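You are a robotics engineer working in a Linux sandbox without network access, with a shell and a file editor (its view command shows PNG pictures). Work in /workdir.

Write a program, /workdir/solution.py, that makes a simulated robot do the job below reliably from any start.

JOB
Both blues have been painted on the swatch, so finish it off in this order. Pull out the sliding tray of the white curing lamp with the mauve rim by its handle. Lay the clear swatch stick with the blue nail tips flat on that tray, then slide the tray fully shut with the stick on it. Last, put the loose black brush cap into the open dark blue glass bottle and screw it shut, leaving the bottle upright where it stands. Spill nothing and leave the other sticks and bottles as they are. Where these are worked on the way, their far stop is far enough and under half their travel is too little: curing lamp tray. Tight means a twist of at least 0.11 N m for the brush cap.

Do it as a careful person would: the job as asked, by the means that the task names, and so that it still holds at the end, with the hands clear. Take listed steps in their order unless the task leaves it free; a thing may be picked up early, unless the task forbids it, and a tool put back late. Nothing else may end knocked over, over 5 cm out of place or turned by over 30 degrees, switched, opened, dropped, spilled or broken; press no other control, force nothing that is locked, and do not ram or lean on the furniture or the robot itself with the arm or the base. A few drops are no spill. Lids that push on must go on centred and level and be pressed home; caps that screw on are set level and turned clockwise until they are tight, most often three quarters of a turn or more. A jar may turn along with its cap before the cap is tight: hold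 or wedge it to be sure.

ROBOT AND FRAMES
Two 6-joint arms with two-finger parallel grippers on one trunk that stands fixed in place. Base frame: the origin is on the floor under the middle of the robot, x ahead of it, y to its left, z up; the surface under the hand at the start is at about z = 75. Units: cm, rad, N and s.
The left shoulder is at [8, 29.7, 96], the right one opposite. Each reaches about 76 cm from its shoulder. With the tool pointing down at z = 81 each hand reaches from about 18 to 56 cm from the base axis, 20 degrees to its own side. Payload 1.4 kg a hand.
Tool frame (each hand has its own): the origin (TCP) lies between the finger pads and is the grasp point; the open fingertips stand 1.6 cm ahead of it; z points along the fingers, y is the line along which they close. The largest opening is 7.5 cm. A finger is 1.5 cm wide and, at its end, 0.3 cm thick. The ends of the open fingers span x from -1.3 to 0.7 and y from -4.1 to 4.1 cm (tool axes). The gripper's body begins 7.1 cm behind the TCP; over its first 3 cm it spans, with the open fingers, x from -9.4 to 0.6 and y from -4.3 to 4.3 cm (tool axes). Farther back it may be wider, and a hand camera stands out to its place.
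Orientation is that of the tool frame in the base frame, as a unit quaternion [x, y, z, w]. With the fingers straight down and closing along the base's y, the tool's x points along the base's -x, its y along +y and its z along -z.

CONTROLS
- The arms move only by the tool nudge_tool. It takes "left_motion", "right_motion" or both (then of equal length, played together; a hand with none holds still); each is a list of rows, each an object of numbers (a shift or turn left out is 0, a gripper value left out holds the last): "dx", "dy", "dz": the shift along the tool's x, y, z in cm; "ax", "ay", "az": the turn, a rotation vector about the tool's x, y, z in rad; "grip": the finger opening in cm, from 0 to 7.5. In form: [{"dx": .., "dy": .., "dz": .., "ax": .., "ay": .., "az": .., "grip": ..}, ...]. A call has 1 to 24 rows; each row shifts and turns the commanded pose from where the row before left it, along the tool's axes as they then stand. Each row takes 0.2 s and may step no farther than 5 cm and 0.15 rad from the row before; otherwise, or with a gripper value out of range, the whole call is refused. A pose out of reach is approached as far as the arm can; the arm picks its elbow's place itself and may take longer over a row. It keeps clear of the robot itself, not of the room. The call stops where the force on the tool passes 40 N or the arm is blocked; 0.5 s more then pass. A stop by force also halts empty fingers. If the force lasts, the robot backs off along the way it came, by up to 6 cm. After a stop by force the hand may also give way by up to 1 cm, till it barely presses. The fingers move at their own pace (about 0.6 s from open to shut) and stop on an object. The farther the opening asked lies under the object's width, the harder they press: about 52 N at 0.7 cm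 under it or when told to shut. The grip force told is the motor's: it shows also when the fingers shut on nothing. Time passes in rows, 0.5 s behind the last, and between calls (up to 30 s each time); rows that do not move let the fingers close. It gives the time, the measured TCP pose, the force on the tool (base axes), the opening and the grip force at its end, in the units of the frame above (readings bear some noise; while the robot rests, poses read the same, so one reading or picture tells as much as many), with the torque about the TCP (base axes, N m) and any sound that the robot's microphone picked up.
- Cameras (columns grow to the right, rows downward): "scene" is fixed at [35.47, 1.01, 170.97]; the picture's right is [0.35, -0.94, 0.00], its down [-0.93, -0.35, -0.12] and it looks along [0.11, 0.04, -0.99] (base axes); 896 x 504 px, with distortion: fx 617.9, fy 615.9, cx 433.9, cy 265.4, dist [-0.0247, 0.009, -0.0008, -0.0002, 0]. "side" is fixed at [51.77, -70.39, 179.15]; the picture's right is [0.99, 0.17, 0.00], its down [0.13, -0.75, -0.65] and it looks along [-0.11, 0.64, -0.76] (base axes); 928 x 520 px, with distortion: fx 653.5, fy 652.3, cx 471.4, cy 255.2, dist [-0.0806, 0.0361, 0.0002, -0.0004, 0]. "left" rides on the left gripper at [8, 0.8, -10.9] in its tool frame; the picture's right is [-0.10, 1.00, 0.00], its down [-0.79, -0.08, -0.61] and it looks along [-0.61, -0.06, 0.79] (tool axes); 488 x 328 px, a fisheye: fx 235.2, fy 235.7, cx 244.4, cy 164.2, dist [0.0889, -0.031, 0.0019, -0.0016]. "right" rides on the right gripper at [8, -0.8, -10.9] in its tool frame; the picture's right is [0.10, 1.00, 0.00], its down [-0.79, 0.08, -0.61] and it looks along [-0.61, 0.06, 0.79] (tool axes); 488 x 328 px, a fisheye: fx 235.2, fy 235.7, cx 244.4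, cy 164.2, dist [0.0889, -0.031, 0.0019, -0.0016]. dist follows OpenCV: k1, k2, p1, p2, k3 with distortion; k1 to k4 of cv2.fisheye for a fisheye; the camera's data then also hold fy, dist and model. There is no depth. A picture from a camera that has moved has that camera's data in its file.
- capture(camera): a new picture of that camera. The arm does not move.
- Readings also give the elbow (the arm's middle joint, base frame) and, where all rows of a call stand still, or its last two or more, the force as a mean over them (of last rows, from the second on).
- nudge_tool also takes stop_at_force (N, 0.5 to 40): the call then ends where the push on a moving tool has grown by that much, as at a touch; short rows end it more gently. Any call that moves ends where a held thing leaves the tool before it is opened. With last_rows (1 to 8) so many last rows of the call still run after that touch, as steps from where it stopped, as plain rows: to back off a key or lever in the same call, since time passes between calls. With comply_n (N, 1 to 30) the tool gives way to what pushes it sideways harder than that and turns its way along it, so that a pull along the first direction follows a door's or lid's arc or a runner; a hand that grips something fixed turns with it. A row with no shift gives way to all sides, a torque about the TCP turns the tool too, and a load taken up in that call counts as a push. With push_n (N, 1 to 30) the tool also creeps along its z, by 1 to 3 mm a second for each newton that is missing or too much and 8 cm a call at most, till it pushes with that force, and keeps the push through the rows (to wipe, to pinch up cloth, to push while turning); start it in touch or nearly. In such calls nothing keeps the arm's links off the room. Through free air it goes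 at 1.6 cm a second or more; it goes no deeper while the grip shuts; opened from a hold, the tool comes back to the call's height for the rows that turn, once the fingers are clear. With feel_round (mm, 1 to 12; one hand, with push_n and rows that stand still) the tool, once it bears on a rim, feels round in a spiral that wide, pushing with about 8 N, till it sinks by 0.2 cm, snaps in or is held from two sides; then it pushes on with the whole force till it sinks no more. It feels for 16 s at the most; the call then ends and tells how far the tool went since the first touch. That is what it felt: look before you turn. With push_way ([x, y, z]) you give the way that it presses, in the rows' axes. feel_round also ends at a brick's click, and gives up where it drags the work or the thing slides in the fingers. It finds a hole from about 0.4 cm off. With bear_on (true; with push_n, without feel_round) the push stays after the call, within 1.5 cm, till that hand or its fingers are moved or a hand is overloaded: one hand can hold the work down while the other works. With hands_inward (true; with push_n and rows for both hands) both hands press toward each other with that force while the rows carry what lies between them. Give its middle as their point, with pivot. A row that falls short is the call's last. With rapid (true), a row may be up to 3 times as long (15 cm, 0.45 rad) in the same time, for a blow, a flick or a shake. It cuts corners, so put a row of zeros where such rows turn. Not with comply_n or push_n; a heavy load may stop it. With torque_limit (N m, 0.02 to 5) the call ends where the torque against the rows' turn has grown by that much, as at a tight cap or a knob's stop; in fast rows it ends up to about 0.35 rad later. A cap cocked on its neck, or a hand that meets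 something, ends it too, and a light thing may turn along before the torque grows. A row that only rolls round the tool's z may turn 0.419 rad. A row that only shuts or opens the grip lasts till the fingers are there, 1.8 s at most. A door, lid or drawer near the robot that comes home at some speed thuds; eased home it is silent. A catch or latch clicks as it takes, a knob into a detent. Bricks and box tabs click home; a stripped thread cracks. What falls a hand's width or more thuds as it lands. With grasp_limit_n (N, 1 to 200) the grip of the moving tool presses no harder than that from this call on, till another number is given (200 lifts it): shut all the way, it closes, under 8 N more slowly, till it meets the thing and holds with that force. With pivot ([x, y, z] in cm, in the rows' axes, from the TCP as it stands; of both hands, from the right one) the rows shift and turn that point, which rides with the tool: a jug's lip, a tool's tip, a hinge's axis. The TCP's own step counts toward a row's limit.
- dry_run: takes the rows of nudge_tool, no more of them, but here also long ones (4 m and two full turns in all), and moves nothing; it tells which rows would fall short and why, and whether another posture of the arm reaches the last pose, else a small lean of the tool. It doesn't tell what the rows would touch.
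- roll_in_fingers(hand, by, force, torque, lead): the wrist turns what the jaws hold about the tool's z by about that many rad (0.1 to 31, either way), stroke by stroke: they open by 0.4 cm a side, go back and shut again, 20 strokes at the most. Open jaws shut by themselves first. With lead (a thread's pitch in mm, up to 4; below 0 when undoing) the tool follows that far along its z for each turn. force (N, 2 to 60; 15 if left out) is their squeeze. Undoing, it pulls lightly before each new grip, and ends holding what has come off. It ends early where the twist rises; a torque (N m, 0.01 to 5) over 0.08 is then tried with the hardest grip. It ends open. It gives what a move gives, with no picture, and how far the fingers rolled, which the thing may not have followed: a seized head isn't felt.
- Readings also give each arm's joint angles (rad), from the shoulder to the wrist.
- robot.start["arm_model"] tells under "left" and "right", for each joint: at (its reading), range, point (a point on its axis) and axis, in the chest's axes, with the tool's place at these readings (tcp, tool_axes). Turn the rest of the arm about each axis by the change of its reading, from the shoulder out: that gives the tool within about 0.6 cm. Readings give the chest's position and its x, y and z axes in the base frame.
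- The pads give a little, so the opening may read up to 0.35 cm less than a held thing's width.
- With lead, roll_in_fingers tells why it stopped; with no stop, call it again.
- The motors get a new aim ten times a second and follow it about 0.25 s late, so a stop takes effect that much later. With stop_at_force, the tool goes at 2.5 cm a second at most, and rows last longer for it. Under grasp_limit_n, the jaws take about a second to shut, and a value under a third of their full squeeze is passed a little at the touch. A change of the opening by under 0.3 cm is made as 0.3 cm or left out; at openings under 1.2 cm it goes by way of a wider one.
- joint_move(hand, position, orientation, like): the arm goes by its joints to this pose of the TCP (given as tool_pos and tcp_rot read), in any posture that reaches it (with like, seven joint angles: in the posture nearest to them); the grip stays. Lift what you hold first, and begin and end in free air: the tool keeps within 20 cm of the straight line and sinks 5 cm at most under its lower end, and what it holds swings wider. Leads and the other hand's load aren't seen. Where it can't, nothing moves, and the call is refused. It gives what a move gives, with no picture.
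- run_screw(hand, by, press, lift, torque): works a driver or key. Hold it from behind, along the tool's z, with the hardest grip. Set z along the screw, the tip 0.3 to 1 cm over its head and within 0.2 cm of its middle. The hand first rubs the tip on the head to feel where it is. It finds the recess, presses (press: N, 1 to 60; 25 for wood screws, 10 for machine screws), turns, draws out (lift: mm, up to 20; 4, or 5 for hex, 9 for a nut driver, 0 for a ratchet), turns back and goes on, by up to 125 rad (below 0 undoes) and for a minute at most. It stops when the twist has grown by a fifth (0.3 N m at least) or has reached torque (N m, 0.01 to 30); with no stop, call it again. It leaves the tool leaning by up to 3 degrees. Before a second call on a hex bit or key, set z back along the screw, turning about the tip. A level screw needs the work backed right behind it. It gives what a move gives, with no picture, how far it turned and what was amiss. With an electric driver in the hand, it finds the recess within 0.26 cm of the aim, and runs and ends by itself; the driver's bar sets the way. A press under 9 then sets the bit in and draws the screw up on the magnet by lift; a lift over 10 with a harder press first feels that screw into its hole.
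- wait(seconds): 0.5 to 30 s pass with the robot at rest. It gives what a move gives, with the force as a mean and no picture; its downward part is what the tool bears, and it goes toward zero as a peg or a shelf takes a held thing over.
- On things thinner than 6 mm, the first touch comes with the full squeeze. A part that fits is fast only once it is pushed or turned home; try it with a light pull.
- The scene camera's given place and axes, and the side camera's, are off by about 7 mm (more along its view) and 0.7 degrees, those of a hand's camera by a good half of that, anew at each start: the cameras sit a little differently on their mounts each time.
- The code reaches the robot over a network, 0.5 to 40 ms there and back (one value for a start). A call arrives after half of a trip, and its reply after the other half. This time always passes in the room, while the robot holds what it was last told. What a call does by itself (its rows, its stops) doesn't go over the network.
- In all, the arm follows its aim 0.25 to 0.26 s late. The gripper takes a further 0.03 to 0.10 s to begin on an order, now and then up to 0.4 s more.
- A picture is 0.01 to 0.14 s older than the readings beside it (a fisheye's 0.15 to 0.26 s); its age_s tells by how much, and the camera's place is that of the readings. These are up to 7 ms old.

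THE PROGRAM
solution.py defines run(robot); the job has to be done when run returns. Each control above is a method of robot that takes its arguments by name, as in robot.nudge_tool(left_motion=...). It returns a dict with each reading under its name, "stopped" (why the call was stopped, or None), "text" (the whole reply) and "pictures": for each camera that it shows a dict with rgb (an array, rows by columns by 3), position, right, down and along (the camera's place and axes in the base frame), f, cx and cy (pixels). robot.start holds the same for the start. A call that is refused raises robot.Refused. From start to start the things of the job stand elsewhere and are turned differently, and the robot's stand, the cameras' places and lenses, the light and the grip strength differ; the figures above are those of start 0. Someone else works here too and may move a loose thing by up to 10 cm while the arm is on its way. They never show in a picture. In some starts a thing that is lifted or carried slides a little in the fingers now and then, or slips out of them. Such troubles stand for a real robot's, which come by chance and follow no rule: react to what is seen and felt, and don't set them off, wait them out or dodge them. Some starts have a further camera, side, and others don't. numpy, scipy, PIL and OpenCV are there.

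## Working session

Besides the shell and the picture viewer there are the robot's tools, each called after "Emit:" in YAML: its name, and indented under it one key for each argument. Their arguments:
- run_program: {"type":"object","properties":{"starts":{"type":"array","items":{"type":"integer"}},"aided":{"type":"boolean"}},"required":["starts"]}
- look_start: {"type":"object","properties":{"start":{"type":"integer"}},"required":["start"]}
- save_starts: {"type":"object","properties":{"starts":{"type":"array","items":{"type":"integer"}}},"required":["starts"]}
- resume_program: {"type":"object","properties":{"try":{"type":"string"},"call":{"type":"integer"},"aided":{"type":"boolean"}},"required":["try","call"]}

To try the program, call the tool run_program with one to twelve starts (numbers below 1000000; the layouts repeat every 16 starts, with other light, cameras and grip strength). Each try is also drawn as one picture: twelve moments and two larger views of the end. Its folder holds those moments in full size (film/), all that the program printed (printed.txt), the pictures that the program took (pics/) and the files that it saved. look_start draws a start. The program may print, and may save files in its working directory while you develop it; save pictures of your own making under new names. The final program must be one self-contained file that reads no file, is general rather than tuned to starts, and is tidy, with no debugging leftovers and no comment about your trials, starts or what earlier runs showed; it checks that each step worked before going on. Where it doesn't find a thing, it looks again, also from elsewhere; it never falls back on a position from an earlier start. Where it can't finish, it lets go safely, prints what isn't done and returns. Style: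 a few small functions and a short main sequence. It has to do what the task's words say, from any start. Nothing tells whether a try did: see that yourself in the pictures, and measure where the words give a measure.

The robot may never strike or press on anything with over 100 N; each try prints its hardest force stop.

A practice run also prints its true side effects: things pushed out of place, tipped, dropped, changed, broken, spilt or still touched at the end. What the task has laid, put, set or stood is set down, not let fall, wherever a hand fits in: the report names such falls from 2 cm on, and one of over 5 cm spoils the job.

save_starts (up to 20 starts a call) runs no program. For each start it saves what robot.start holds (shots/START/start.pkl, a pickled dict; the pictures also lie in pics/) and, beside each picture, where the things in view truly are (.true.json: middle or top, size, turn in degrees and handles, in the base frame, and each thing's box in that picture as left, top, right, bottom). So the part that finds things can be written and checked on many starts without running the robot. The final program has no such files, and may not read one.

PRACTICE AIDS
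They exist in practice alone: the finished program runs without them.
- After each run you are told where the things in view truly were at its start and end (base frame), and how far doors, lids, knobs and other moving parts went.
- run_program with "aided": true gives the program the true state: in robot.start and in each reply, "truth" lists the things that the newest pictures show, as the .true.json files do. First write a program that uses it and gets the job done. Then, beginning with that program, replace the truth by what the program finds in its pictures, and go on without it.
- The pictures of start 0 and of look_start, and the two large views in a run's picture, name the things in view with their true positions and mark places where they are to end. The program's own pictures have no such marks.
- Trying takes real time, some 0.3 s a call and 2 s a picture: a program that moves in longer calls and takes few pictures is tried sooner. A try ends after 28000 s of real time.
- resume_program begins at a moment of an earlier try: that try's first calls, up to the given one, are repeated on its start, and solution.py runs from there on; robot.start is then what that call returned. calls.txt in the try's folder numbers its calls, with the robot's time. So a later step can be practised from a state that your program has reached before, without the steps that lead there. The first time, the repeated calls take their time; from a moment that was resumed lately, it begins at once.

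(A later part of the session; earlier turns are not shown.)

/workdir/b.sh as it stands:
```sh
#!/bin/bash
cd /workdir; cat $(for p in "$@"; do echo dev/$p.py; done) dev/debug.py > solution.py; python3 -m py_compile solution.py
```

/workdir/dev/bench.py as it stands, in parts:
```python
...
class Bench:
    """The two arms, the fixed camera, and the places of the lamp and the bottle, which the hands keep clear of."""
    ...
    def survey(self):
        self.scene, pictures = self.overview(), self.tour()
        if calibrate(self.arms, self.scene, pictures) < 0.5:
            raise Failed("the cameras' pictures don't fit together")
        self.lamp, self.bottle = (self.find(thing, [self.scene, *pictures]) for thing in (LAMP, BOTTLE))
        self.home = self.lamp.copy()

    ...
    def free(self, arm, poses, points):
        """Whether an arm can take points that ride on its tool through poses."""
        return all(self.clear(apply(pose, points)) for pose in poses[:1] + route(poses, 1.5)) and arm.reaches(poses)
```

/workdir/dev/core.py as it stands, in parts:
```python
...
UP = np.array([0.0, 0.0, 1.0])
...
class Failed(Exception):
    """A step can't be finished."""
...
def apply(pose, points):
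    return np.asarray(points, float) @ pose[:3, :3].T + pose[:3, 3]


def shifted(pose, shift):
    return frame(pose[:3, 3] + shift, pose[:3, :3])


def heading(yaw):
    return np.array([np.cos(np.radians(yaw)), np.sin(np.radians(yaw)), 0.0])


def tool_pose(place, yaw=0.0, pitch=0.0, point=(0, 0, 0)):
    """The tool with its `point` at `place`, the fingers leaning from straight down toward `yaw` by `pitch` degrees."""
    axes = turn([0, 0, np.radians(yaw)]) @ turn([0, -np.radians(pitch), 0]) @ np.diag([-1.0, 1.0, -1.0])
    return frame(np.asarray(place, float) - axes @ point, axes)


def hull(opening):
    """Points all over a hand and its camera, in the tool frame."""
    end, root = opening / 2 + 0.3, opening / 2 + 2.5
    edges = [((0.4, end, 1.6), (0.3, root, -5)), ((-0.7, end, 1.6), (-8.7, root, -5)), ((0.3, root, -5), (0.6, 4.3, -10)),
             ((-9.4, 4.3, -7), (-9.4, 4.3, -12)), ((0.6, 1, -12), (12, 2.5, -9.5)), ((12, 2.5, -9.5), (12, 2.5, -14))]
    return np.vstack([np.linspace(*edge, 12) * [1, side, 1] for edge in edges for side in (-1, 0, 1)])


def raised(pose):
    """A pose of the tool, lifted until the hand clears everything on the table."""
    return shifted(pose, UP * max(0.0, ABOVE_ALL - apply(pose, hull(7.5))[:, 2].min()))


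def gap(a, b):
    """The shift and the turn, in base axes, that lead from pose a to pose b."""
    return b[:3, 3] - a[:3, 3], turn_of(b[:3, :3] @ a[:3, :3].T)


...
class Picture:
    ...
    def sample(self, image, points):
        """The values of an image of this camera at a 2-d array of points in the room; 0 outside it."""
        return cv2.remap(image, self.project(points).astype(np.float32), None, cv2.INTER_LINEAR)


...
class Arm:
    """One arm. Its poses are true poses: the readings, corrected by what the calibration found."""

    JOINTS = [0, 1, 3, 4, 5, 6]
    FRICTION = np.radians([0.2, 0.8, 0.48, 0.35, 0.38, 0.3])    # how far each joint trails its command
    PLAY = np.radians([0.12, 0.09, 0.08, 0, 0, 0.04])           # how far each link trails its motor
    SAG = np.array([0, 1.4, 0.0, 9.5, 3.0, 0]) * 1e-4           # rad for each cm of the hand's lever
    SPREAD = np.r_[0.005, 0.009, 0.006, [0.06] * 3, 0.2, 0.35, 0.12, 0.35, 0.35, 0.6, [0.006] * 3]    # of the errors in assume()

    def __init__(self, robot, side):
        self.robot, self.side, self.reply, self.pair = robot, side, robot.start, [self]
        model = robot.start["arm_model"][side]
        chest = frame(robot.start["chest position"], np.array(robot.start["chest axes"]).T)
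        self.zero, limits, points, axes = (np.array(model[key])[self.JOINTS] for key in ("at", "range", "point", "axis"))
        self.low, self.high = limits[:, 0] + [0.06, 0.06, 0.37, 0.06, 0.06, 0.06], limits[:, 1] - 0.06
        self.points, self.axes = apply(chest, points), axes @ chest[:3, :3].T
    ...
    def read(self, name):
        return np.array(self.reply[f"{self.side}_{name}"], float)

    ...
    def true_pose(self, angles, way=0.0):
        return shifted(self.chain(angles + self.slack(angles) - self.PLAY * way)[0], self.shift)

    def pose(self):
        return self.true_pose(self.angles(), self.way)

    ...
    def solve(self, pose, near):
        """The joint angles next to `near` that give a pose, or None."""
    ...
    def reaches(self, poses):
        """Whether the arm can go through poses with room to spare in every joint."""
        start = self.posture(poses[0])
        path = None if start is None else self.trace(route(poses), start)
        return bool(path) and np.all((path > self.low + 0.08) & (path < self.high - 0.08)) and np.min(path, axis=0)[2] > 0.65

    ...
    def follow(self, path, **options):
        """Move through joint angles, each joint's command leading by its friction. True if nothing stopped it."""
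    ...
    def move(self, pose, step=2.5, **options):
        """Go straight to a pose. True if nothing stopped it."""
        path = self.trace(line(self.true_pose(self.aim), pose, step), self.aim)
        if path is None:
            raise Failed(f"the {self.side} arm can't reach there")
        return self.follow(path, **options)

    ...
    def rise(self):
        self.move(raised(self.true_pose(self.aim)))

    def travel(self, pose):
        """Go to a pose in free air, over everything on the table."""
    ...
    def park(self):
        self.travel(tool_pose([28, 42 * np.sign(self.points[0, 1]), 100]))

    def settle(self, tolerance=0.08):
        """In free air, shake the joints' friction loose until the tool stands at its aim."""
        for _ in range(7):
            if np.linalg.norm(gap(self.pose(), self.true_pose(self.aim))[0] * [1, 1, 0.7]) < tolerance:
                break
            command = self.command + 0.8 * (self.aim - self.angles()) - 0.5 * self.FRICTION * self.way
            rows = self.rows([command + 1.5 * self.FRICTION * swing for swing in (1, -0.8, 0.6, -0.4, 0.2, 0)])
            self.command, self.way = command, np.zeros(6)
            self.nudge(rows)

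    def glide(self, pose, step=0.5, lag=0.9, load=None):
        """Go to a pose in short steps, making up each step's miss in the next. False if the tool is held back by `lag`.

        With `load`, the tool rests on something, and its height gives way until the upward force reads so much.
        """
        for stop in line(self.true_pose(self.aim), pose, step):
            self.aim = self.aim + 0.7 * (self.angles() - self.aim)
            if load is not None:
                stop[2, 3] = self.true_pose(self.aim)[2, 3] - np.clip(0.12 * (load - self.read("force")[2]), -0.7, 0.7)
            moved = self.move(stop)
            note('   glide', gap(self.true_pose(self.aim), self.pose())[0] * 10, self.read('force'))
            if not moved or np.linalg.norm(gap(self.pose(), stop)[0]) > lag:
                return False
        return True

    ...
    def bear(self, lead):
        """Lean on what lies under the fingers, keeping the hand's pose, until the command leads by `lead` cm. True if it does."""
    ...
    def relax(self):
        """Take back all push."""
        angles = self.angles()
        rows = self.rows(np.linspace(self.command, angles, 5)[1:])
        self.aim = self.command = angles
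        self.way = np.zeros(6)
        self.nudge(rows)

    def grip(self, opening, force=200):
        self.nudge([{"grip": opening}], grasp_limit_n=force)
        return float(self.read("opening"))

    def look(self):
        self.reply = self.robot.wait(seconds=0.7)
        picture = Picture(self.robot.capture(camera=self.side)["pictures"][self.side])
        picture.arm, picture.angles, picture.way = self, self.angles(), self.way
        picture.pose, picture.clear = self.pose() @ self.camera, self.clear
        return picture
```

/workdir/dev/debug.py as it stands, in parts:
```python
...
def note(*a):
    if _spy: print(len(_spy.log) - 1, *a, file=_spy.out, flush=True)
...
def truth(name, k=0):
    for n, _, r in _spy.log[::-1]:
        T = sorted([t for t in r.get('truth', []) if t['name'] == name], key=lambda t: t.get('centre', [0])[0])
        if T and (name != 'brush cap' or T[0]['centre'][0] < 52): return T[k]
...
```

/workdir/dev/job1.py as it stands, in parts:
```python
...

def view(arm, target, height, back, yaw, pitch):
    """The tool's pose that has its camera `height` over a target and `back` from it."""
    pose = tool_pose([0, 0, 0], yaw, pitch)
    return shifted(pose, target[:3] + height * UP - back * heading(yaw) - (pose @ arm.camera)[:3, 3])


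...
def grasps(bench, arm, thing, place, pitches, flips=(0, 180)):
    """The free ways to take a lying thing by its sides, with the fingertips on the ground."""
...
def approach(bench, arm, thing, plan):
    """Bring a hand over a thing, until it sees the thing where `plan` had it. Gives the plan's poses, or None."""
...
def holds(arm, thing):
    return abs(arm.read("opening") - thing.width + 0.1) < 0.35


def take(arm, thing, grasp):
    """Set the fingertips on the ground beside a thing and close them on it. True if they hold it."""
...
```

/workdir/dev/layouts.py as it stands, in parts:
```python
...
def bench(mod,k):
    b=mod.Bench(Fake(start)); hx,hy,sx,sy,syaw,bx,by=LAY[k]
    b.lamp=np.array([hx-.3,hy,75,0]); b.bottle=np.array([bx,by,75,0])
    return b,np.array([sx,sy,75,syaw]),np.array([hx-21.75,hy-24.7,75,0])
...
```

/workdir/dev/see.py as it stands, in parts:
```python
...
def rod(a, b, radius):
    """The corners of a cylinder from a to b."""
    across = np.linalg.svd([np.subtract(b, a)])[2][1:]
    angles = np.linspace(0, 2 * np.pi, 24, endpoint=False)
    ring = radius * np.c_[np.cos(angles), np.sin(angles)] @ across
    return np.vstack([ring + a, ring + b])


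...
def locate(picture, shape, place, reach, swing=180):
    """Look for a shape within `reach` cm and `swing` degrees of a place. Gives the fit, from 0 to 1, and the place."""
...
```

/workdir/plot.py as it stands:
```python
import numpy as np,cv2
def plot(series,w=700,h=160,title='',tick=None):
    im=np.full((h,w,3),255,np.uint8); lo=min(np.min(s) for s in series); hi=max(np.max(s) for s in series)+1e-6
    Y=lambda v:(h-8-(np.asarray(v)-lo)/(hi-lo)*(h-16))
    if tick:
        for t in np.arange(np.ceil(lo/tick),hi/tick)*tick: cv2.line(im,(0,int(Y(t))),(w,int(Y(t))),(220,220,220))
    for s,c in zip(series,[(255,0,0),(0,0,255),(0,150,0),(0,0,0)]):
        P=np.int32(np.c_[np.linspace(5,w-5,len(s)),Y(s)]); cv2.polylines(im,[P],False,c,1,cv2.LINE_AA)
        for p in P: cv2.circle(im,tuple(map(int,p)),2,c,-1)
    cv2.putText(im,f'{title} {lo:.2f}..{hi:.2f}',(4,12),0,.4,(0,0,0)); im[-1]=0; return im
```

Emit:
run_program:
  starts: [21,0]
  aided: true

```text
start 21: the program ran to its end; ended at 274 s after 242 calls; force stops 0; side effects: none; picture: runs/026_start21/film.png
truly, at the start (base frame, cm): curing lamp tray middle [70.7, 4.5, 76.2], slid to 0.0 (shut 0.0, open 12.5); blue swatch stick middle [28.2, 13.2, 75.2], turned 93.0 degrees; blue polish bottle middle [31.5, -14.3, 77.6], turned -42.0 degrees; brush cap middle [41.7, -20.2, 75.9], turned -90.0 degrees; yellow swatch stick middle [59.5, -12.4, 75.3], turned 179.0 degrees; practice tip stick middle [51.3, 30.3, 75.2], turned -90.0 degrees; brush cap middle [57.8, -32.4, 76.0], turned -47.0 degrees; practice tip stick middle [54.4, 30.2, 75.2], turned -92.0 degrees; spray bottle middle [61.6, 67.0, 100.5], turned -160.0 degrees; green swatch stick middle [58.1, -36.3, 75.3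], turned -177.0 degrees; ninety-nine second button middle [67.5, 0.9, 84.3], slid to -0.0 (shut 0.0, open 0.2); practice tip stick middle [57.5, 29.0, 75.2], turned -89.0 degrees; sixty second button middle [67.5, 4.5, 84.3], slid to -0.0 (shut 0.0, open 0.2); thirty second button middle [67.5, 8.1, 84.3], slid to -0.0 (shut 0.0, open 0.2); blue gel bottle middle [65.4, -33.9, 77.7], turned -4.0 degrees
truly, at the end (base frame, cm): curing lamp tray middle [70.7, 4.5, 76.2], slid to 0.0 (shut 0.0, open 12.5); blue swatch stick middle [28.2, 13.2, 75.2], turned 93.0 degrees; blue polish bottle middle [31.5, -14.3, 77.6], turned -42.0 degrees; brush cap middle [41.7, -20.2, 75.9], turned -90.0 degrees; yellow swatch stick middle [59.5, -12.4, 75.3], turned 179.0 degrees; ninety-nine second button middle [67.5, 0.9, 84.3], slid to -0.0 (shut 0.0, open 0.2); sixty second button middle [67.5, 4.5, 84.3], slid to -0.0 (shut 0.0, open 0.2); thirty second button middle [67.5, 8.1, 84.3], slid to -0.0 (shut 0.0, open 0.2); gel curing lamp middle [73.0, 4.5, 79.6], turned -90.0 degrees; brush cap middle [57.8, -32.4, 76.0], turned -47.0 degrees; brush cap middle [76.5, -14.5, 79.3], turned -102.0 degrees; orange gel bottle middle [76.5, -14.5, 77.7], turned -102.0 degrees; practice tip stick middle [51.3, 30.3, 75.2], turned -90.0 degrees; brush cap middle [72.5, -27.4, 79.3], turned -102.0 degrees; green swatch stick middle [58.1, -36.3, 75.3], turned -177.0 degrees; brush cap middle [77.8, -21.0, 79.3], turned -100.0 degrees
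truly, parts that move: curing lamp tray slides from 0 (shut) to 125 (open) mm: 0 at the start, 0 to 0 on the way, 0 at the end; ninety-nine second button slides from 0 (shut) to 2 (open) mm: -0 at the start, -0 to -0 on the way, -0 at the end; sixty second button slides from 0 (shut) to 2 (open) mm: -0 at the start, -0 to -0 on the way, -0 at the end; thirty second button slides from 0 (shut) to 2 (open) mm: -0 at the start, -0 to -0 on the way, -0 at the end

start 0: the program ran to its end; ended at 258 s after 226 calls; force stops 0; side effects: none; picture: runs/026_start0/film.png
truly, at the start (base frame, cm): curing lamp tray middle [70.7, 14.5, 76.2], slid to 0.0 (shut 0.0, open 12.5); blue swatch stick middle [45.8, 19.4, 75.2], turned -151.0 degrees; curing lamp bed top [72.0, 14.5, 76.2], turned -90.0 degrees; blue polish bottle middle [46.3, 1.4, 77.6], turned -166.0 degrees; brush cap middle [41.7, -10.2, 75.9], turned -90.0 degrees; practice tip stick middle [51.3, 40.3, 75.2], turned -90.0 degrees; practice tip stick middle [54.4, 40.2, 75.2], turned -92.0 degrees; practice tip stick middle [57.5, 39.0, 75.2], turned -89.0 degrees; thirty second button middle [67.5, 18.1, 84.3], slid to -0.0 (shut 0.0, open 0.2); sixty second button middle [67.5, 14.5, 84.3], slid to -0.0 (shut 0.0, open 0.2); dryer fan middle [67.6, 37.5, 83.2], turned to -0.0 degrees (shut 0.0, open 360.0); ninety-nine second button middle [67.5, 10.9, 84.3], slid to -0.0 (shut 0.0, open 0.2); yellow swatch stick middle [59.5, -2.4, 75.3], turned 179.0 degrees; nail dryer middle [68.0, 37.5, 79.9], turned -90.0 degrees; brush cap middle [57.8, -22.4, 76.0], turned -47.0 degrees; green swatch stick middle [58.1, -26.3, 75.3], turned -177.0 degrees
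truly, at the end (base frame, cm): curing lamp tray middle [70.7, 14.5, 76.2], slid to 0.0 (shut 0.0, open 12.5); blue swatch stick middle [45.8, 19.4, 75.2], turned -151.0 degrees; curing lamp bed top [72.0, 14.5, 76.2], turned -90.0 degrees; blue polish bottle middle [46.3, 1.4, 77.6], turned -166.0 degrees; brush cap middle [41.7, -10.2, 75.9], turned -90.0 degrees; yellow swatch stick middle [59.5, -2.4, 75.3], turned 179.0 degrees; brush cap middle [57.8, -22.4, 76.0], turned -47.0 degrees; ninety-nine second button middle [67.5, 10.9, 84.3], slid to -0.0 (shut 0.0, open 0.2); green swatch stick middle [58.1, -26.3, 75.3], turned -177.0 degrees; sixty second button middle [67.5, 14.5, 84.3], slid to -0.0 (shut 0.0, open 0.2); blue gel bottle middle [65.4, -23.9, 77.7], turned -4.0 degrees; flowered work mat middle [65.8, -23.0, 75.1], turned -90.0 degrees; brush cap middle [72.5, -17.4, 79.3], turned -102.0 degrees; thirty second button middle [67.5, 18.1, 84.3], slid to -0.0 (shut 0.0, open 0.2); brush cap middle [76.5, -4.5, 79.3], turned -102.0 degrees; pink gel bottle middle [72.5, -17.4, 77.7], turned -102.0 degrees
truly, parts that move: curing lamp tray slides from 0 (shut) to 125 (open) mm: 0 at the start, 0 to 0 on the way, 0 at the end; thirty second button slides from 0 (shut) to 2 (open) mm: -0 at the start, -0 to -0 on the way, -0 at the end; sixty second button slides from 0 (shut) to 2 (open) mm: -0 at the start, -0 to -0 on the way, -0 at the end; dryer fan turns from 0 (shut) to 360 (open) degrees: -0 at the start, -0 to -0 on the way, -0 at the end; ninety-nine second button slides from 0 (shut) to 2 (open) mm: -0 at the start, -0 to -0 on the way, -0 at the end
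```

```bash
cd /workdir; cat runs/026_*/notes.txt | cut -d' ' -f2- | sort -s -k1,2
```

```text
L 0.25 [0.6 0.8] [0.3 0.5] [0.3 0.3] [2.4 0.9 0.8 1.4 0.6]
L 0.25 [0.4 1.3] [0.3 0.2] [0.8 0.2] [0.7 0.4]
L 0.25 [ 0.2 -1.6] [ 0.9 -0.4] [ 1.4 -0.4] [0.2]
L 0.25 [0.6 1.1] [0.8 0.6] [ 0.3 -0.6] [0.7 1.6 1.  1.5 0.6]
L 0.25 [ 0.2 -0.7] [1.5 0.5] [2.  0.1] [0.2]
L 0.25 [1.3 1.1] [0.8 0.3] [1.1 2. ] [0.7 1.  0.7 1.2 1.3]
L 0.25 [0.4 0.6] [0.3 0.8] [1.  1.3] [0.4]
L 0.25 [0.3 0.6] [0.7 1.5] [1.1 0.8] [2.6 1.9 1.4 1.5 0.3]
L 2.5 [ 0.5 -0.2] [0.6 0.6] [ 0.5 -0.5] [0.8 0.5]
L 2.5 [ 0.3 -1.2] [ 0.7 -1. ] [ 0.3 -0.9] [0.3]
L 2.5 [1.1 1.1] [1.  1.9] [1.  2.2] [1.8 1.4 1.  1.6 1.1]
L 2.5 [1.4 1.5] [1.1 1.7] [1.1 1.7] [0.6 1.  1.8 0.6 1.4]
L 2.5 [0.2 1.7] [0.3 1.2] [0.6 1.9] [0.9 1.2 0.2]
L 2.5 [0.1 0.2] [0.2 0.1] [ 0.2 -0.6] [1.6 1.  0.1]
L 2.5 [1. 2.] [1.5 2.4] [0.9 1.2] [1.1 2.  1.6 2.  1. ]
L 2.5 [0.3 0.7] [0.7 2.3] [1.  2.4] [1.9 1.2 1.4 1.3 0.3]
S 0.25 [ 0.2 -0.1] [ 0.6 -0.7] [ 0.8 -0.2]
S 0.25 [ 1.1 -0.1] [ 0.4 -0.5] [ 0.3 -0.4]
S 0.25 [ 0.5 -0.6] [1.  0.9] [0.9 0. ]
S 0.25 [ 0.2 -0.3] [0.6 0.7] [0.7 1.6]
S 0.25 [0.3 0.6] [ 2.1 -0.3] [1.5 0.6]
S 0.25 [ 0.4 -0.6] [ 0.2 -0.7] [0.1 0.3]
S 0.25 [ 0.9 -0.7] [0.9 0.7] [1.2 0.9]
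S 0.25 [1.3 0.6] [2.9 2.3] [1.9 1.4]
S 2.5 [0.7 0.1] [0.7 0.7] [ 0.6 -0.2]
S 2.5 [ 0.2 -0.5] [ 0.5 -0.1] [ 0.7 -0.5]
S 2.5 [ 0.3 -0.5] [2.6 3.5] [1.6 2.2]
S 2.5 [1.  1.1] [1.2 0.8] [1.2 1.3]
S 2.5 [ 0.2 -0.3] [0.5 0.6] [0.6 0.5]
S 2.5 [ 1.1 -0.2] [1.6 1. ] [ 1.4 -0.1]
S 2.5 [ 1.3 -0.2] [1.  1.7] [ 0.6 -0.8]
S 2.5 [1.4 0.2] [1.4 0.9] [ 1.  -0.2]
```

```bash
cd /workdir
cat >> dev/see.py <<'EOF'


def brush_offset(picture, neck):
    """How a picture from the side shows the upright brush against the bottle whose neck is at about `neck`.

    Gives the line of sight, the tip's offset from the neck across it and upward, and the stem's lean. None if either is hidden.
    """
    sight = neck - picture.pose[:3, 3]
    sight /= np.hypot(*sight[:2])
    pixel, squash = 0.03, 2.5 / np.hypot(*(neck - picture.pose[:3, 3])[:2]) - sight[2]
    across, up = np.meshgrid(np.arange(-4, 4, pixel), np.arange(-5.5, 6.5, pixel))
    rgb = picture.sample(np.float32(picture.rgb), neck + across[..., None] * np.cross(UP, sight) + up[..., None] * UP)
    blue = rgb @ np.float32([-1, 0, 1] / np.median(rgb, axis=(0, 1)))
    u, v = np.mgrid[-60:61, -60:61][::-1] * pixel

    def fit(inside, rows):
        edge = cv2.GaussianBlur(np.float32(inside), (0, 0), 3) - cv2.GaussianBlur(np.float32(inside), (0, 0), 7)
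        _, score, _, spot = cv2.minMaxLoc(cv2.filter2D(blue, -1, edge / abs(edge).sum()) * rows)
        return score, across[spot[::-1]], up[spot[::-1]]

    polish = fit(np.hypot(u, v / squash) < 1.3, up < -1)
    stem, lean = max((fit((abs(u - lean * v) < 0.2) & (v > 0), up > polish[2] + 2.5), lean) for lean in np.arange(-0.4, 0.41, 0.01))
    note('brush', polish, stem, lean)
    if min(polish[0], stem[0]) < 0.01:
        return None
    return sight, stem[1] - lean - polish[1], stem[2] - polish[2] - 3.6, lean
EOF
cat > dev/tline3.py <<'EOF'
from dev.tline import *
import time
keep=[]; mod.note=lambda *a:keep.append(a)
E=[];t=time.time()
for s,i,p,k in D:
    c,b=k['true']; off=np.array(c['centre'])-b['centre']
    sight,u,v,lean=mod.brush_offset(p,k['neck']); ac=np.cross(UP,sight)
    E.append((u+lean*3.5-off@ac,u-off@ac,v+off[:2]@sight[:2]*sight[2]-(c['foot_top_z'][0]-80.2),np.degrees(lean),keep[-1][1][0],keep[-1][2][0],-sight[2]))
E=np.array(E); st=E[:,-1]>.62; np.set_printoptions(precision=3); print(E[st]); print(E[st].mean(0),E[st].std(0)); print(E[~st].mean(0),E[~st].std(0),(time.time()-t)/len(D))
EOF
python3 -m dev.tline3
```

```text
[[ 0.081  0.081  0.477  0.     0.163  0.134  0.8  ]
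 [ 0.256  0.186  0.303  1.146  0.186  0.134  0.801]
 [ 0.115  0.185  0.366 -1.146  0.112  0.121  0.666]
 [ 0.007  0.007  0.187  0.     0.166  0.093  0.788]
 [ 0.063 -0.007  0.249  1.146  0.197  0.149  0.88 ]
 [ 0.167  0.237  0.444 -1.146  0.196  0.146  0.813]
 [ 0.189  0.189  0.261  0.     0.215  0.184  0.882]
 [ 0.049  0.119  0.254 -1.146  0.168  0.219  0.884]
 [ 0.149  0.219  0.355 -1.146  0.179  0.115  0.792]
 [ 0.153  0.223  0.24  -1.146  0.199  0.156  0.799]
 [ 0.12   0.05   0.143  1.146  0.17   0.167  0.73 ]
 [ 0.225  0.12   0.412  1.719  0.197  0.102  0.786]
 [ 0.193  0.088  0.281  1.719  0.189  0.116  0.708]
 [ 0.188  0.083  0.091  1.719  0.131  0.16   0.887]
 [ 0.007  0.077  0.368 -1.146  0.162  0.094  0.796]
 [ 0.119  0.189  0.402 -1.146  0.178  0.156  0.892]]
[0.13  0.128 0.302 0.036 0.176 0.14  0.807] [0.072 0.075 0.105 1.172 0.025 0.033 0.065]
[ 0.115  0.134  0.298 -0.309  0.163  0.145  0.504] [0.072 0.087 0.095 0.916 0.041 0.043 0.039] 0.3910195909697434
```

```bash
cd /workdir; python3 - <<'EOF'
s=open('dev/core.py').read()
a=s.index('    def settle(self'); b=s.index('    def glide(self')
s=s[:a]+'''    def settle(self, pose):
        """Come down to a pose again and again, with all joints moving, making up each miss until the tool stands there."""
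        angles = self.solve(pose, self.aim)
        if angles is None:
            raise Failed(f"the {self.side} arm can't reach there")
        for _ in range(8):
            self.follow(angles + np.outer([0.02, 1, 0.67, 0.33, 0, 0, 0][1:], self.RUN_UP))
            miss = gap(self.pose(), pose)[0]
            note('   settle', miss * 10)
            if np.linalg.norm(miss * [1, 1, 0.3]) < 0.07:
                break
            self.aim = self.aim + 0.8 * (self.angles() - self.aim)
        self.aim = angles

    def lower(self, depth):
        """Go straight down in short strokes until something holds the tool back. Gives how far it got."""
        start, top = self.true_pose(self.aim), self.pose()[2, 3]
        for down in np.arange(0.5, depth, 0.5):
            self.move(shifted(start, -down * UP), 0.25)
            note('   lower', down, gap(start, self.pose())[0], self.read('force'))
            if self.pose()[2, 3] > top - down + 0.45:
                break
        return top - self.pose()[2, 3]

'''+s[b:]
s=s.replace("np.outer([0.02, 1, 0.67, 0.33, 0, 0, 0][1:], self.RUN_UP)","np.outer([1, 1, 1, 0.67, 0.33, 0, 0, 0], self.RUN_UP)")
s=s.replace("    SPREAD = ","    RUN_UP = np.radians([1.5, -3, -2, 3, 1.5, 1.5])             # from a pose to one a little above it\n    SPREAD = ",1)
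open('dev/core.py','w').write(s)
s=open('dev/see.py').read()
s=s.replace("polish[2] - 3.6","polish[2] - 3.9").replace("min(polish[0], stem[0]) < 0.01","min(polish[0], stem[0]) < 0.05")
s=s.replace('GLINT = ','TOP_SHAPE = [("navy", rod((0, 0, -0.01), (0, 0, 0), 0.72))]\nGLINT = ',1)
open('dev/see.py','w').write(s)
s=open('dev/job1.py').read()
s=s.replace('''def view(arm, target, height, back, yaw, pitch):
    """The tool's pose that has its camera `height` over a target and `back` from it."""
    pose = tool_pose([0, 0, 0], yaw, pitch)''','''def view(arm, target, height, back, yaw, pitch, aside=0):
    """The tool's pose that has its camera `height` over a target and `back` from it, with the hand turned `aside`."""
    pose = tool_pose([0, 0, 0], yaw + aside, pitch)''')
open('dev/job1.py','w').write(s)
EOF
cat > dev/job2.py <<'EOF'


# ---------------------------------------------------------------- the cap

NECK = 5.2                              # the height of the bottle's mouth
BRUSH = np.array([-4.3, 0, 4.6])        # about where the brush ends, in the frame of the tool that holds the cap


def side_view(bench, neck, bearings):
    """Look at the brush over the bottle with the left hand, along the first bearing that shows both."""
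    arm, other = bench.left, apply(bench.right.pose(), hull(2))
    for bearing, back, aside in product(bearings, (20, 22, 25), (-35, 0, 40)):
        pose = view(arm, neck, 16, back, bearing, 20, aside)
        if np.linalg.norm(apply(pose, hull(7.5))[:, None] - other, axis=-1).min() > 5 and bench.free(arm, [raised(pose), pose], hull(7.5)):
            arm.travel(pose)
            if seen := brush_offset(arm.look(), neck):
                note('side', bearing, back, aside, seen[1:])
                return seen
    raise Failed("the brush can't be seen over the bottle")


def find_brush(bench, neck, yaw):
    """Where the brush ends, and by how many degrees the cap leans toward `yaw`."""
    views = [side_view(bench, neck, bearings) for bearings in ((-120, -110, -100), (-40, -50, -60, -70))]
    sights, sideways, heights, leans = map(np.array, zip(*views))
    across = np.cross(UP, sights)
    offset = np.linalg.solve(across[:, :2], sideways)
    height = np.mean(heights + sights[:, :2] @ offset * sights[:, 2])
    share = across @ heading(yaw)
    return neck + [*offset, height], np.degrees(np.arctan(share @ leans / (share @ share)))


def insert_brush(bench):
    """Turn the held cap upright, line its brush up with the bottle's mouth, and lower it. True if it went in."""
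    arm, neck, brush, pitch = bench.right, bench.bottle[:3] + NECK * UP, BRUSH, -50.0

    def over(height, yaw):
        return tool_pose(neck + height * UP, yaw, pitch, brush)

    yaw = next((yaw for yaw in (-75, -85, -65, -95) if arm.reaches([over(3, yaw), over(-5, yaw)])), -75)
    arm.travel(over(2, yaw))
    for _ in range(8):
        if not holds(arm, CAP):
            return False
        end, lean = find_brush(bench, neck, yaw)
        miss = end - apply(arm.pose(), brush)
        note('miss', miss, 'offset', end - neck, 'lean', lean); tr('measured')
        brush, pitch = apply(np.linalg.inv(arm.pose()), end), pitch + lean * (abs(lean) > 3.5)
        arm.settle(over(0.6, yaw))
        if np.linalg.norm(miss[:2]) < 0.25 and abs(lean) < 3.5 and end[2] < neck[2] + 1.2:
            depth = arm.lower(6)
            note('depth', depth)
            if depth > 4.2:
                return True
            arm.move(over(0.8, yaw))
    return False
EOF
cat > dev/e11.py <<'EOF'

def tr(tag,look=False):
    if look: B.robot.capture(camera='left')
    c,b=truth('brush cap'),truth('blue polish bottle')
    note('TRUE',tag,'cap',c['centre'],c['foot_top_z'][1],c['tilt'],c['yaw'],'bottle',b['centre'],b['tilt'],b['yaw']); keep('true',(c,b))
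def run(robot):
    global B
    B=b=Bench(robot); b.survey(); r=b.right
    poses=approach(b,r,CAP,lambda place:next(([g] for g in grasps(b,r,CAP,place,(40,),(0,))),None))
    take(r,CAP,poses[0]); r.grip(0,30)
    ok=insert_brush(b); tr('inserted',True)
    if not ok: return
    r.grip(3.5); tr('released',True); r.move(shifted(r.true_pose(r.aim),3.5*UP)); r.rise(); tr('clear',True)
    b.left.park()
    top=b.bottle+[0,0,7.9,0]
    at=lambda yaw,z=0: tool_pose(top[:3]+(z-0.8)*UP,yaw,12)
    ys=[y for y in range(170,-130,-10) if r.reaches([at(y,4),at(y)])]; note('yaws',ys)
    def sc(tag): robot.capture(camera='right'); tr(tag)
    for stroke,lead in enumerate((2,3,5)):
        r.grip(4.5); r.travel(at(ys[0],4)); score,seen=locate(r.look(),TOP_SHAPE,top,1.5,0); note('top',score,seen,top); top=seen
        r.settle(at(ys[0])); r.grip(0,40); note('gripped',r.read('opening')); sc('gripped')
        r.bear(lead); sc('pressed')
        for y in ys[3::3]:
            ok=r.move(at(y,r.true_pose(r.aim)[2,3]-top[2]+.8),torque_limit=0.25)
            note('turn',y,ok,gap(at(y),r.pose())[0],np.degrees(gap(at(y),r.pose())[1]),r.read('force'),r.read('wrist_torque')); sc('turned')
            if not ok: break
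        r.relax(); r.grip(4.5); sc('open'); r.move(shifted(r.pose(),4*UP))
    b.park(); robot.capture(camera='scene'); tr('end')
EOF
./b.sh core calib see bench job1 job2 e11
```

```text
(no output)
```

Emit:
run_program:
  starts: [21,0]
  aided: true

```text
start 21: the program ran to its end; ended at 403 s after 271 calls; force stops 1, the hardest at 43 N; side effects: none; picture: runs/027_start21/film.png
truly, at the start (base frame, cm): curing lamp tray middle [70.7, 4.5, 76.2], slid to 0.0 (shut 0.0, open 12.5); blue swatch stick middle [28.2, 13.2, 75.2], turned 93.0 degrees; blue polish bottle middle [31.5, -14.3, 77.6], turned -42.0 degrees; brush cap middle [41.7, -20.2, 75.9], turned -90.0 degrees; yellow swatch stick middle [59.5, -12.4, 75.3], turned 179.0 degrees; practice tip stick middle [51.3, 30.3, 75.2], turned -90.0 degrees; brush cap middle [57.8, -32.4, 76.0], turned -47.0 degrees; practice tip stick middle [54.4, 30.2, 75.2], turned -92.0 degrees; spray bottle middle [61.6, 67.0, 100.5], turned -160.0 degrees; green swatch stick middle [58.1, -36.3, 75.3], turned -177.0 degrees; ninety-nine second button middle [67.5, 0.9, 84.3], slid to -0.0 (shut 0.0, open 0.2); practice tip stick middle [57.5, 29.0, 75.2], turned -89.0 degrees; sixty second button middle [67.5, 4.5, 84.3], slid to -0.0 (shut 0.0, open 0.2); thirty second button middle [67.5, 8.1, 84.3], slid to -0.0 (shut 0.0, open 0.2); blue gel bottle middle [65.4, -33.9, 77.7], turned -4.0 degrees
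truly, at the end (base frame, cm): curing lamp tray middle [70.7, 4.5, 76.2], slid to 0.0 (shut 0.0, open 12.5); blue swatch stick middle [28.2, 13.2, 75.2], turned 93.0 degrees; curing lamp bed top [72.0, 4.5, 76.2], turned -90.0 degrees; blue polish bottle middle [33.2, -13.3, 77.6], turned 144.0 degrees; brush cap middle [33.2, -13.3, 79.3], turned -84.0 degrees; practice tip stick middle [51.3, 30.3, 75.2], turned -90.0 degrees; brush cap middle [57.8, -32.4, 76.0], turned -47.0 degrees; pink swatch stick middle [57.8, -47.2, 75.3], turned -179.0 degrees; practice tip stick middle [54.4, 30.2, 75.2], turned -92.0 degrees; green swatch stick middle [58.1, -36.3, 75.3], turned -177.0 degrees; orange swatch stick middle [58.1, -50.3, 75.3], turned 178.0 degrees; purple swatch stick middle [57.5, -53.5, 75.3], turned -178.0 degrees; practice tip stick middle [57.5, 29.0, 75.2], turned -89.0 degrees; lint-free wipe middle [55.6, -61.6, 75.0], its own corners [[52.2, -58.7, 75.0], [52.8, -64.9, 75.0], [59.0, -64.5, 75.0], [58.4, -58.3, 75.0]], 100% lying open; spray bottle middle [61.6, 67.0, 100.5], turned -160.0 degrees; brush cap middle [68.1, -39.6, 79.3], turned -117.0 degrees
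truly, parts that move: curing lamp tray slides from 0 (shut) to 125 (open) mm: 0 at the start, 0 to 0 on the way, 0 at the end; ninety-nine second button slides from 0 (shut) to 2 (open) mm: -0 at the start, -0 to -0 on the way, -0 at the end; sixty second button slides from 0 (shut) to 2 (open) mm: -0 at the start, -0 to -0 on the way, -0 at the end; thirty second button slides from 0 (shut) to 2 (open) mm: -0 at the start, -0 to -0 on the way, -0 at the end; dryer fan turns from 0 (shut) to 360 (open) degrees: -0 at the start, -0 to -0 on the way, -0 at the end; dryer switch turns from -12 (shut) to 12 (open) degrees: -12 at the start, -12 to -12 on the way, -12 at the end

start 0: the program ran to its end; ended at 235 s after 134 calls; force stops 0; side effects: none; picture: runs/027_start0/film.png
truly, at the start (base frame, cm): curing lamp tray middle [70.7, 14.5, 76.2], slid to 0.0 (shut 0.0, open 12.5); blue swatch stick middle [45.8, 19.4, 75.2], turned -151.0 degrees; curing lamp bed top [72.0, 14.5, 76.2], turned -90.0 degrees; blue polish bottle middle [46.3, 1.4, 77.6], turned -166.0 degrees; brush cap middle [41.7, -10.2, 75.9], turned -90.0 degrees; practice tip stick middle [51.3, 40.3, 75.2], turned -90.0 degrees; practice tip stick middle [54.4, 40.2, 75.2], turned -92.0 degrees; practice tip stick middle [57.5, 39.0, 75.2], turned -89.0 degrees; thirty second button middle [67.5, 18.1, 84.3], slid to -0.0 (shut 0.0, open 0.2); sixty second button middle [67.5, 14.5, 84.3], slid to -0.0 (shut 0.0, open 0.2); dryer fan middle [67.6, 37.5, 83.2], turned to -0.0 degrees (shut 0.0, open 360.0); ninety-nine second button middle [67.5, 10.9, 84.3], slid to -0.0 (shut 0.0, open 0.2); yellow swatch stick middle [59.5, -2.4, 75.3], turned 179.0 degrees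; nail dryer middle [68.0, 37.5, 79.9], turned -90.0 degrees; brush cap middle [57.8, -22.4, 76.0], turned -47.0 degrees; green swatch stick middle [58.1, -26.3, 75.3], turned -177.0 degrees
truly, at the end (base frame, cm): curing lamp tray middle [70.7, 14.5, 76.2], slid to 0.0 (shut 0.0, open 12.5); blue swatch stick middle [45.8, 19.4, 75.2], turned -151.0 degrees; blue polish bottle middle [46.3, 1.6, 77.6], turned -166.0 degrees; brush cap middle [46.3, 1.6, 79.6], turned -180.0 degrees; yellow swatch stick middle [59.5, -2.4, 75.3], turned 179.0 degrees; ninety-nine second button middle [67.5, 10.9, 84.3], slid to -0.0 (shut 0.0, open 0.2); sixty second button middle [67.5, 14.5, 84.3], slid to -0.0 (shut 0.0, open 0.2); thirty second button middle [67.5, 18.1, 84.3], slid to -0.0 (shut 0.0, open 0.2); brush cap middle [57.8, -22.4, 76.0], turned -47.0 degrees; brush cap middle [76.5, -4.5, 79.3], turned -102.0 degrees; gel curing lamp middle [73.0, 14.5, 79.6], turned -90.0 degrees; green swatch stick middle [58.1, -26.3, 75.3], turned -177.0 degrees; brush cap middle [72.5, -17.4, 79.3], turned -102.0 degrees; orange gel bottle middle [76.5, -4.5, 77.7], turned -102.0 degrees; blue gel bottle middle [65.4, -23.9, 77.7], turned -4.0 degrees; practice tip stick middle [51.3, 40.3, 75.2], turned -90.0 degrees
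truly, parts that move: curing lamp tray slides from 0 (shut) to 125 (open) mm: 0 at the start, 0 to 0 on the way, 0 at the end; thirty second button slides from 0 (shut) to 2 (open) mm: -0 at the start, -0 to -0 on the way, -0 at the end; sixty second button slides from 0 (shut) to 2 (open) mm: -0 at the start, -0 to -0 on the way, -0 at the end; dryer fan turns from 0 (shut) to 360 (open) degrees: -0 at the start, -0 to -0 on the way, -0 at the end; ninety-nine second button slides from 0 (shut) to 2 (open) mm: -0 at the start, -0 to -0 on the way, -0 at the end; dryer switch turns from -12 (shut) to 12 (open) degrees: -12 at the start, -12 to -12 on the way, -12 at the end
Traceback (most recent call last):
  File "solution.py", line 1013, in run
    try: _run(_spy)
         ~~~~^^^^^^
  File "solution.py", line 966, in run
    r.grip(4.5); r.travel(at(ys[0],4)); score,seen=locate(r.look(),TOP_SHAPE,top,1.5,0); note('top',score,seen,top); top=seen
                 ~~~~~~~~^^^^^^^^^^^^^
  File "solution.py", line 291, in travel
    raise Failed(f"the {self.side} arm can't reach there")
<run_path>.Failed: the right arm can't reach there
```

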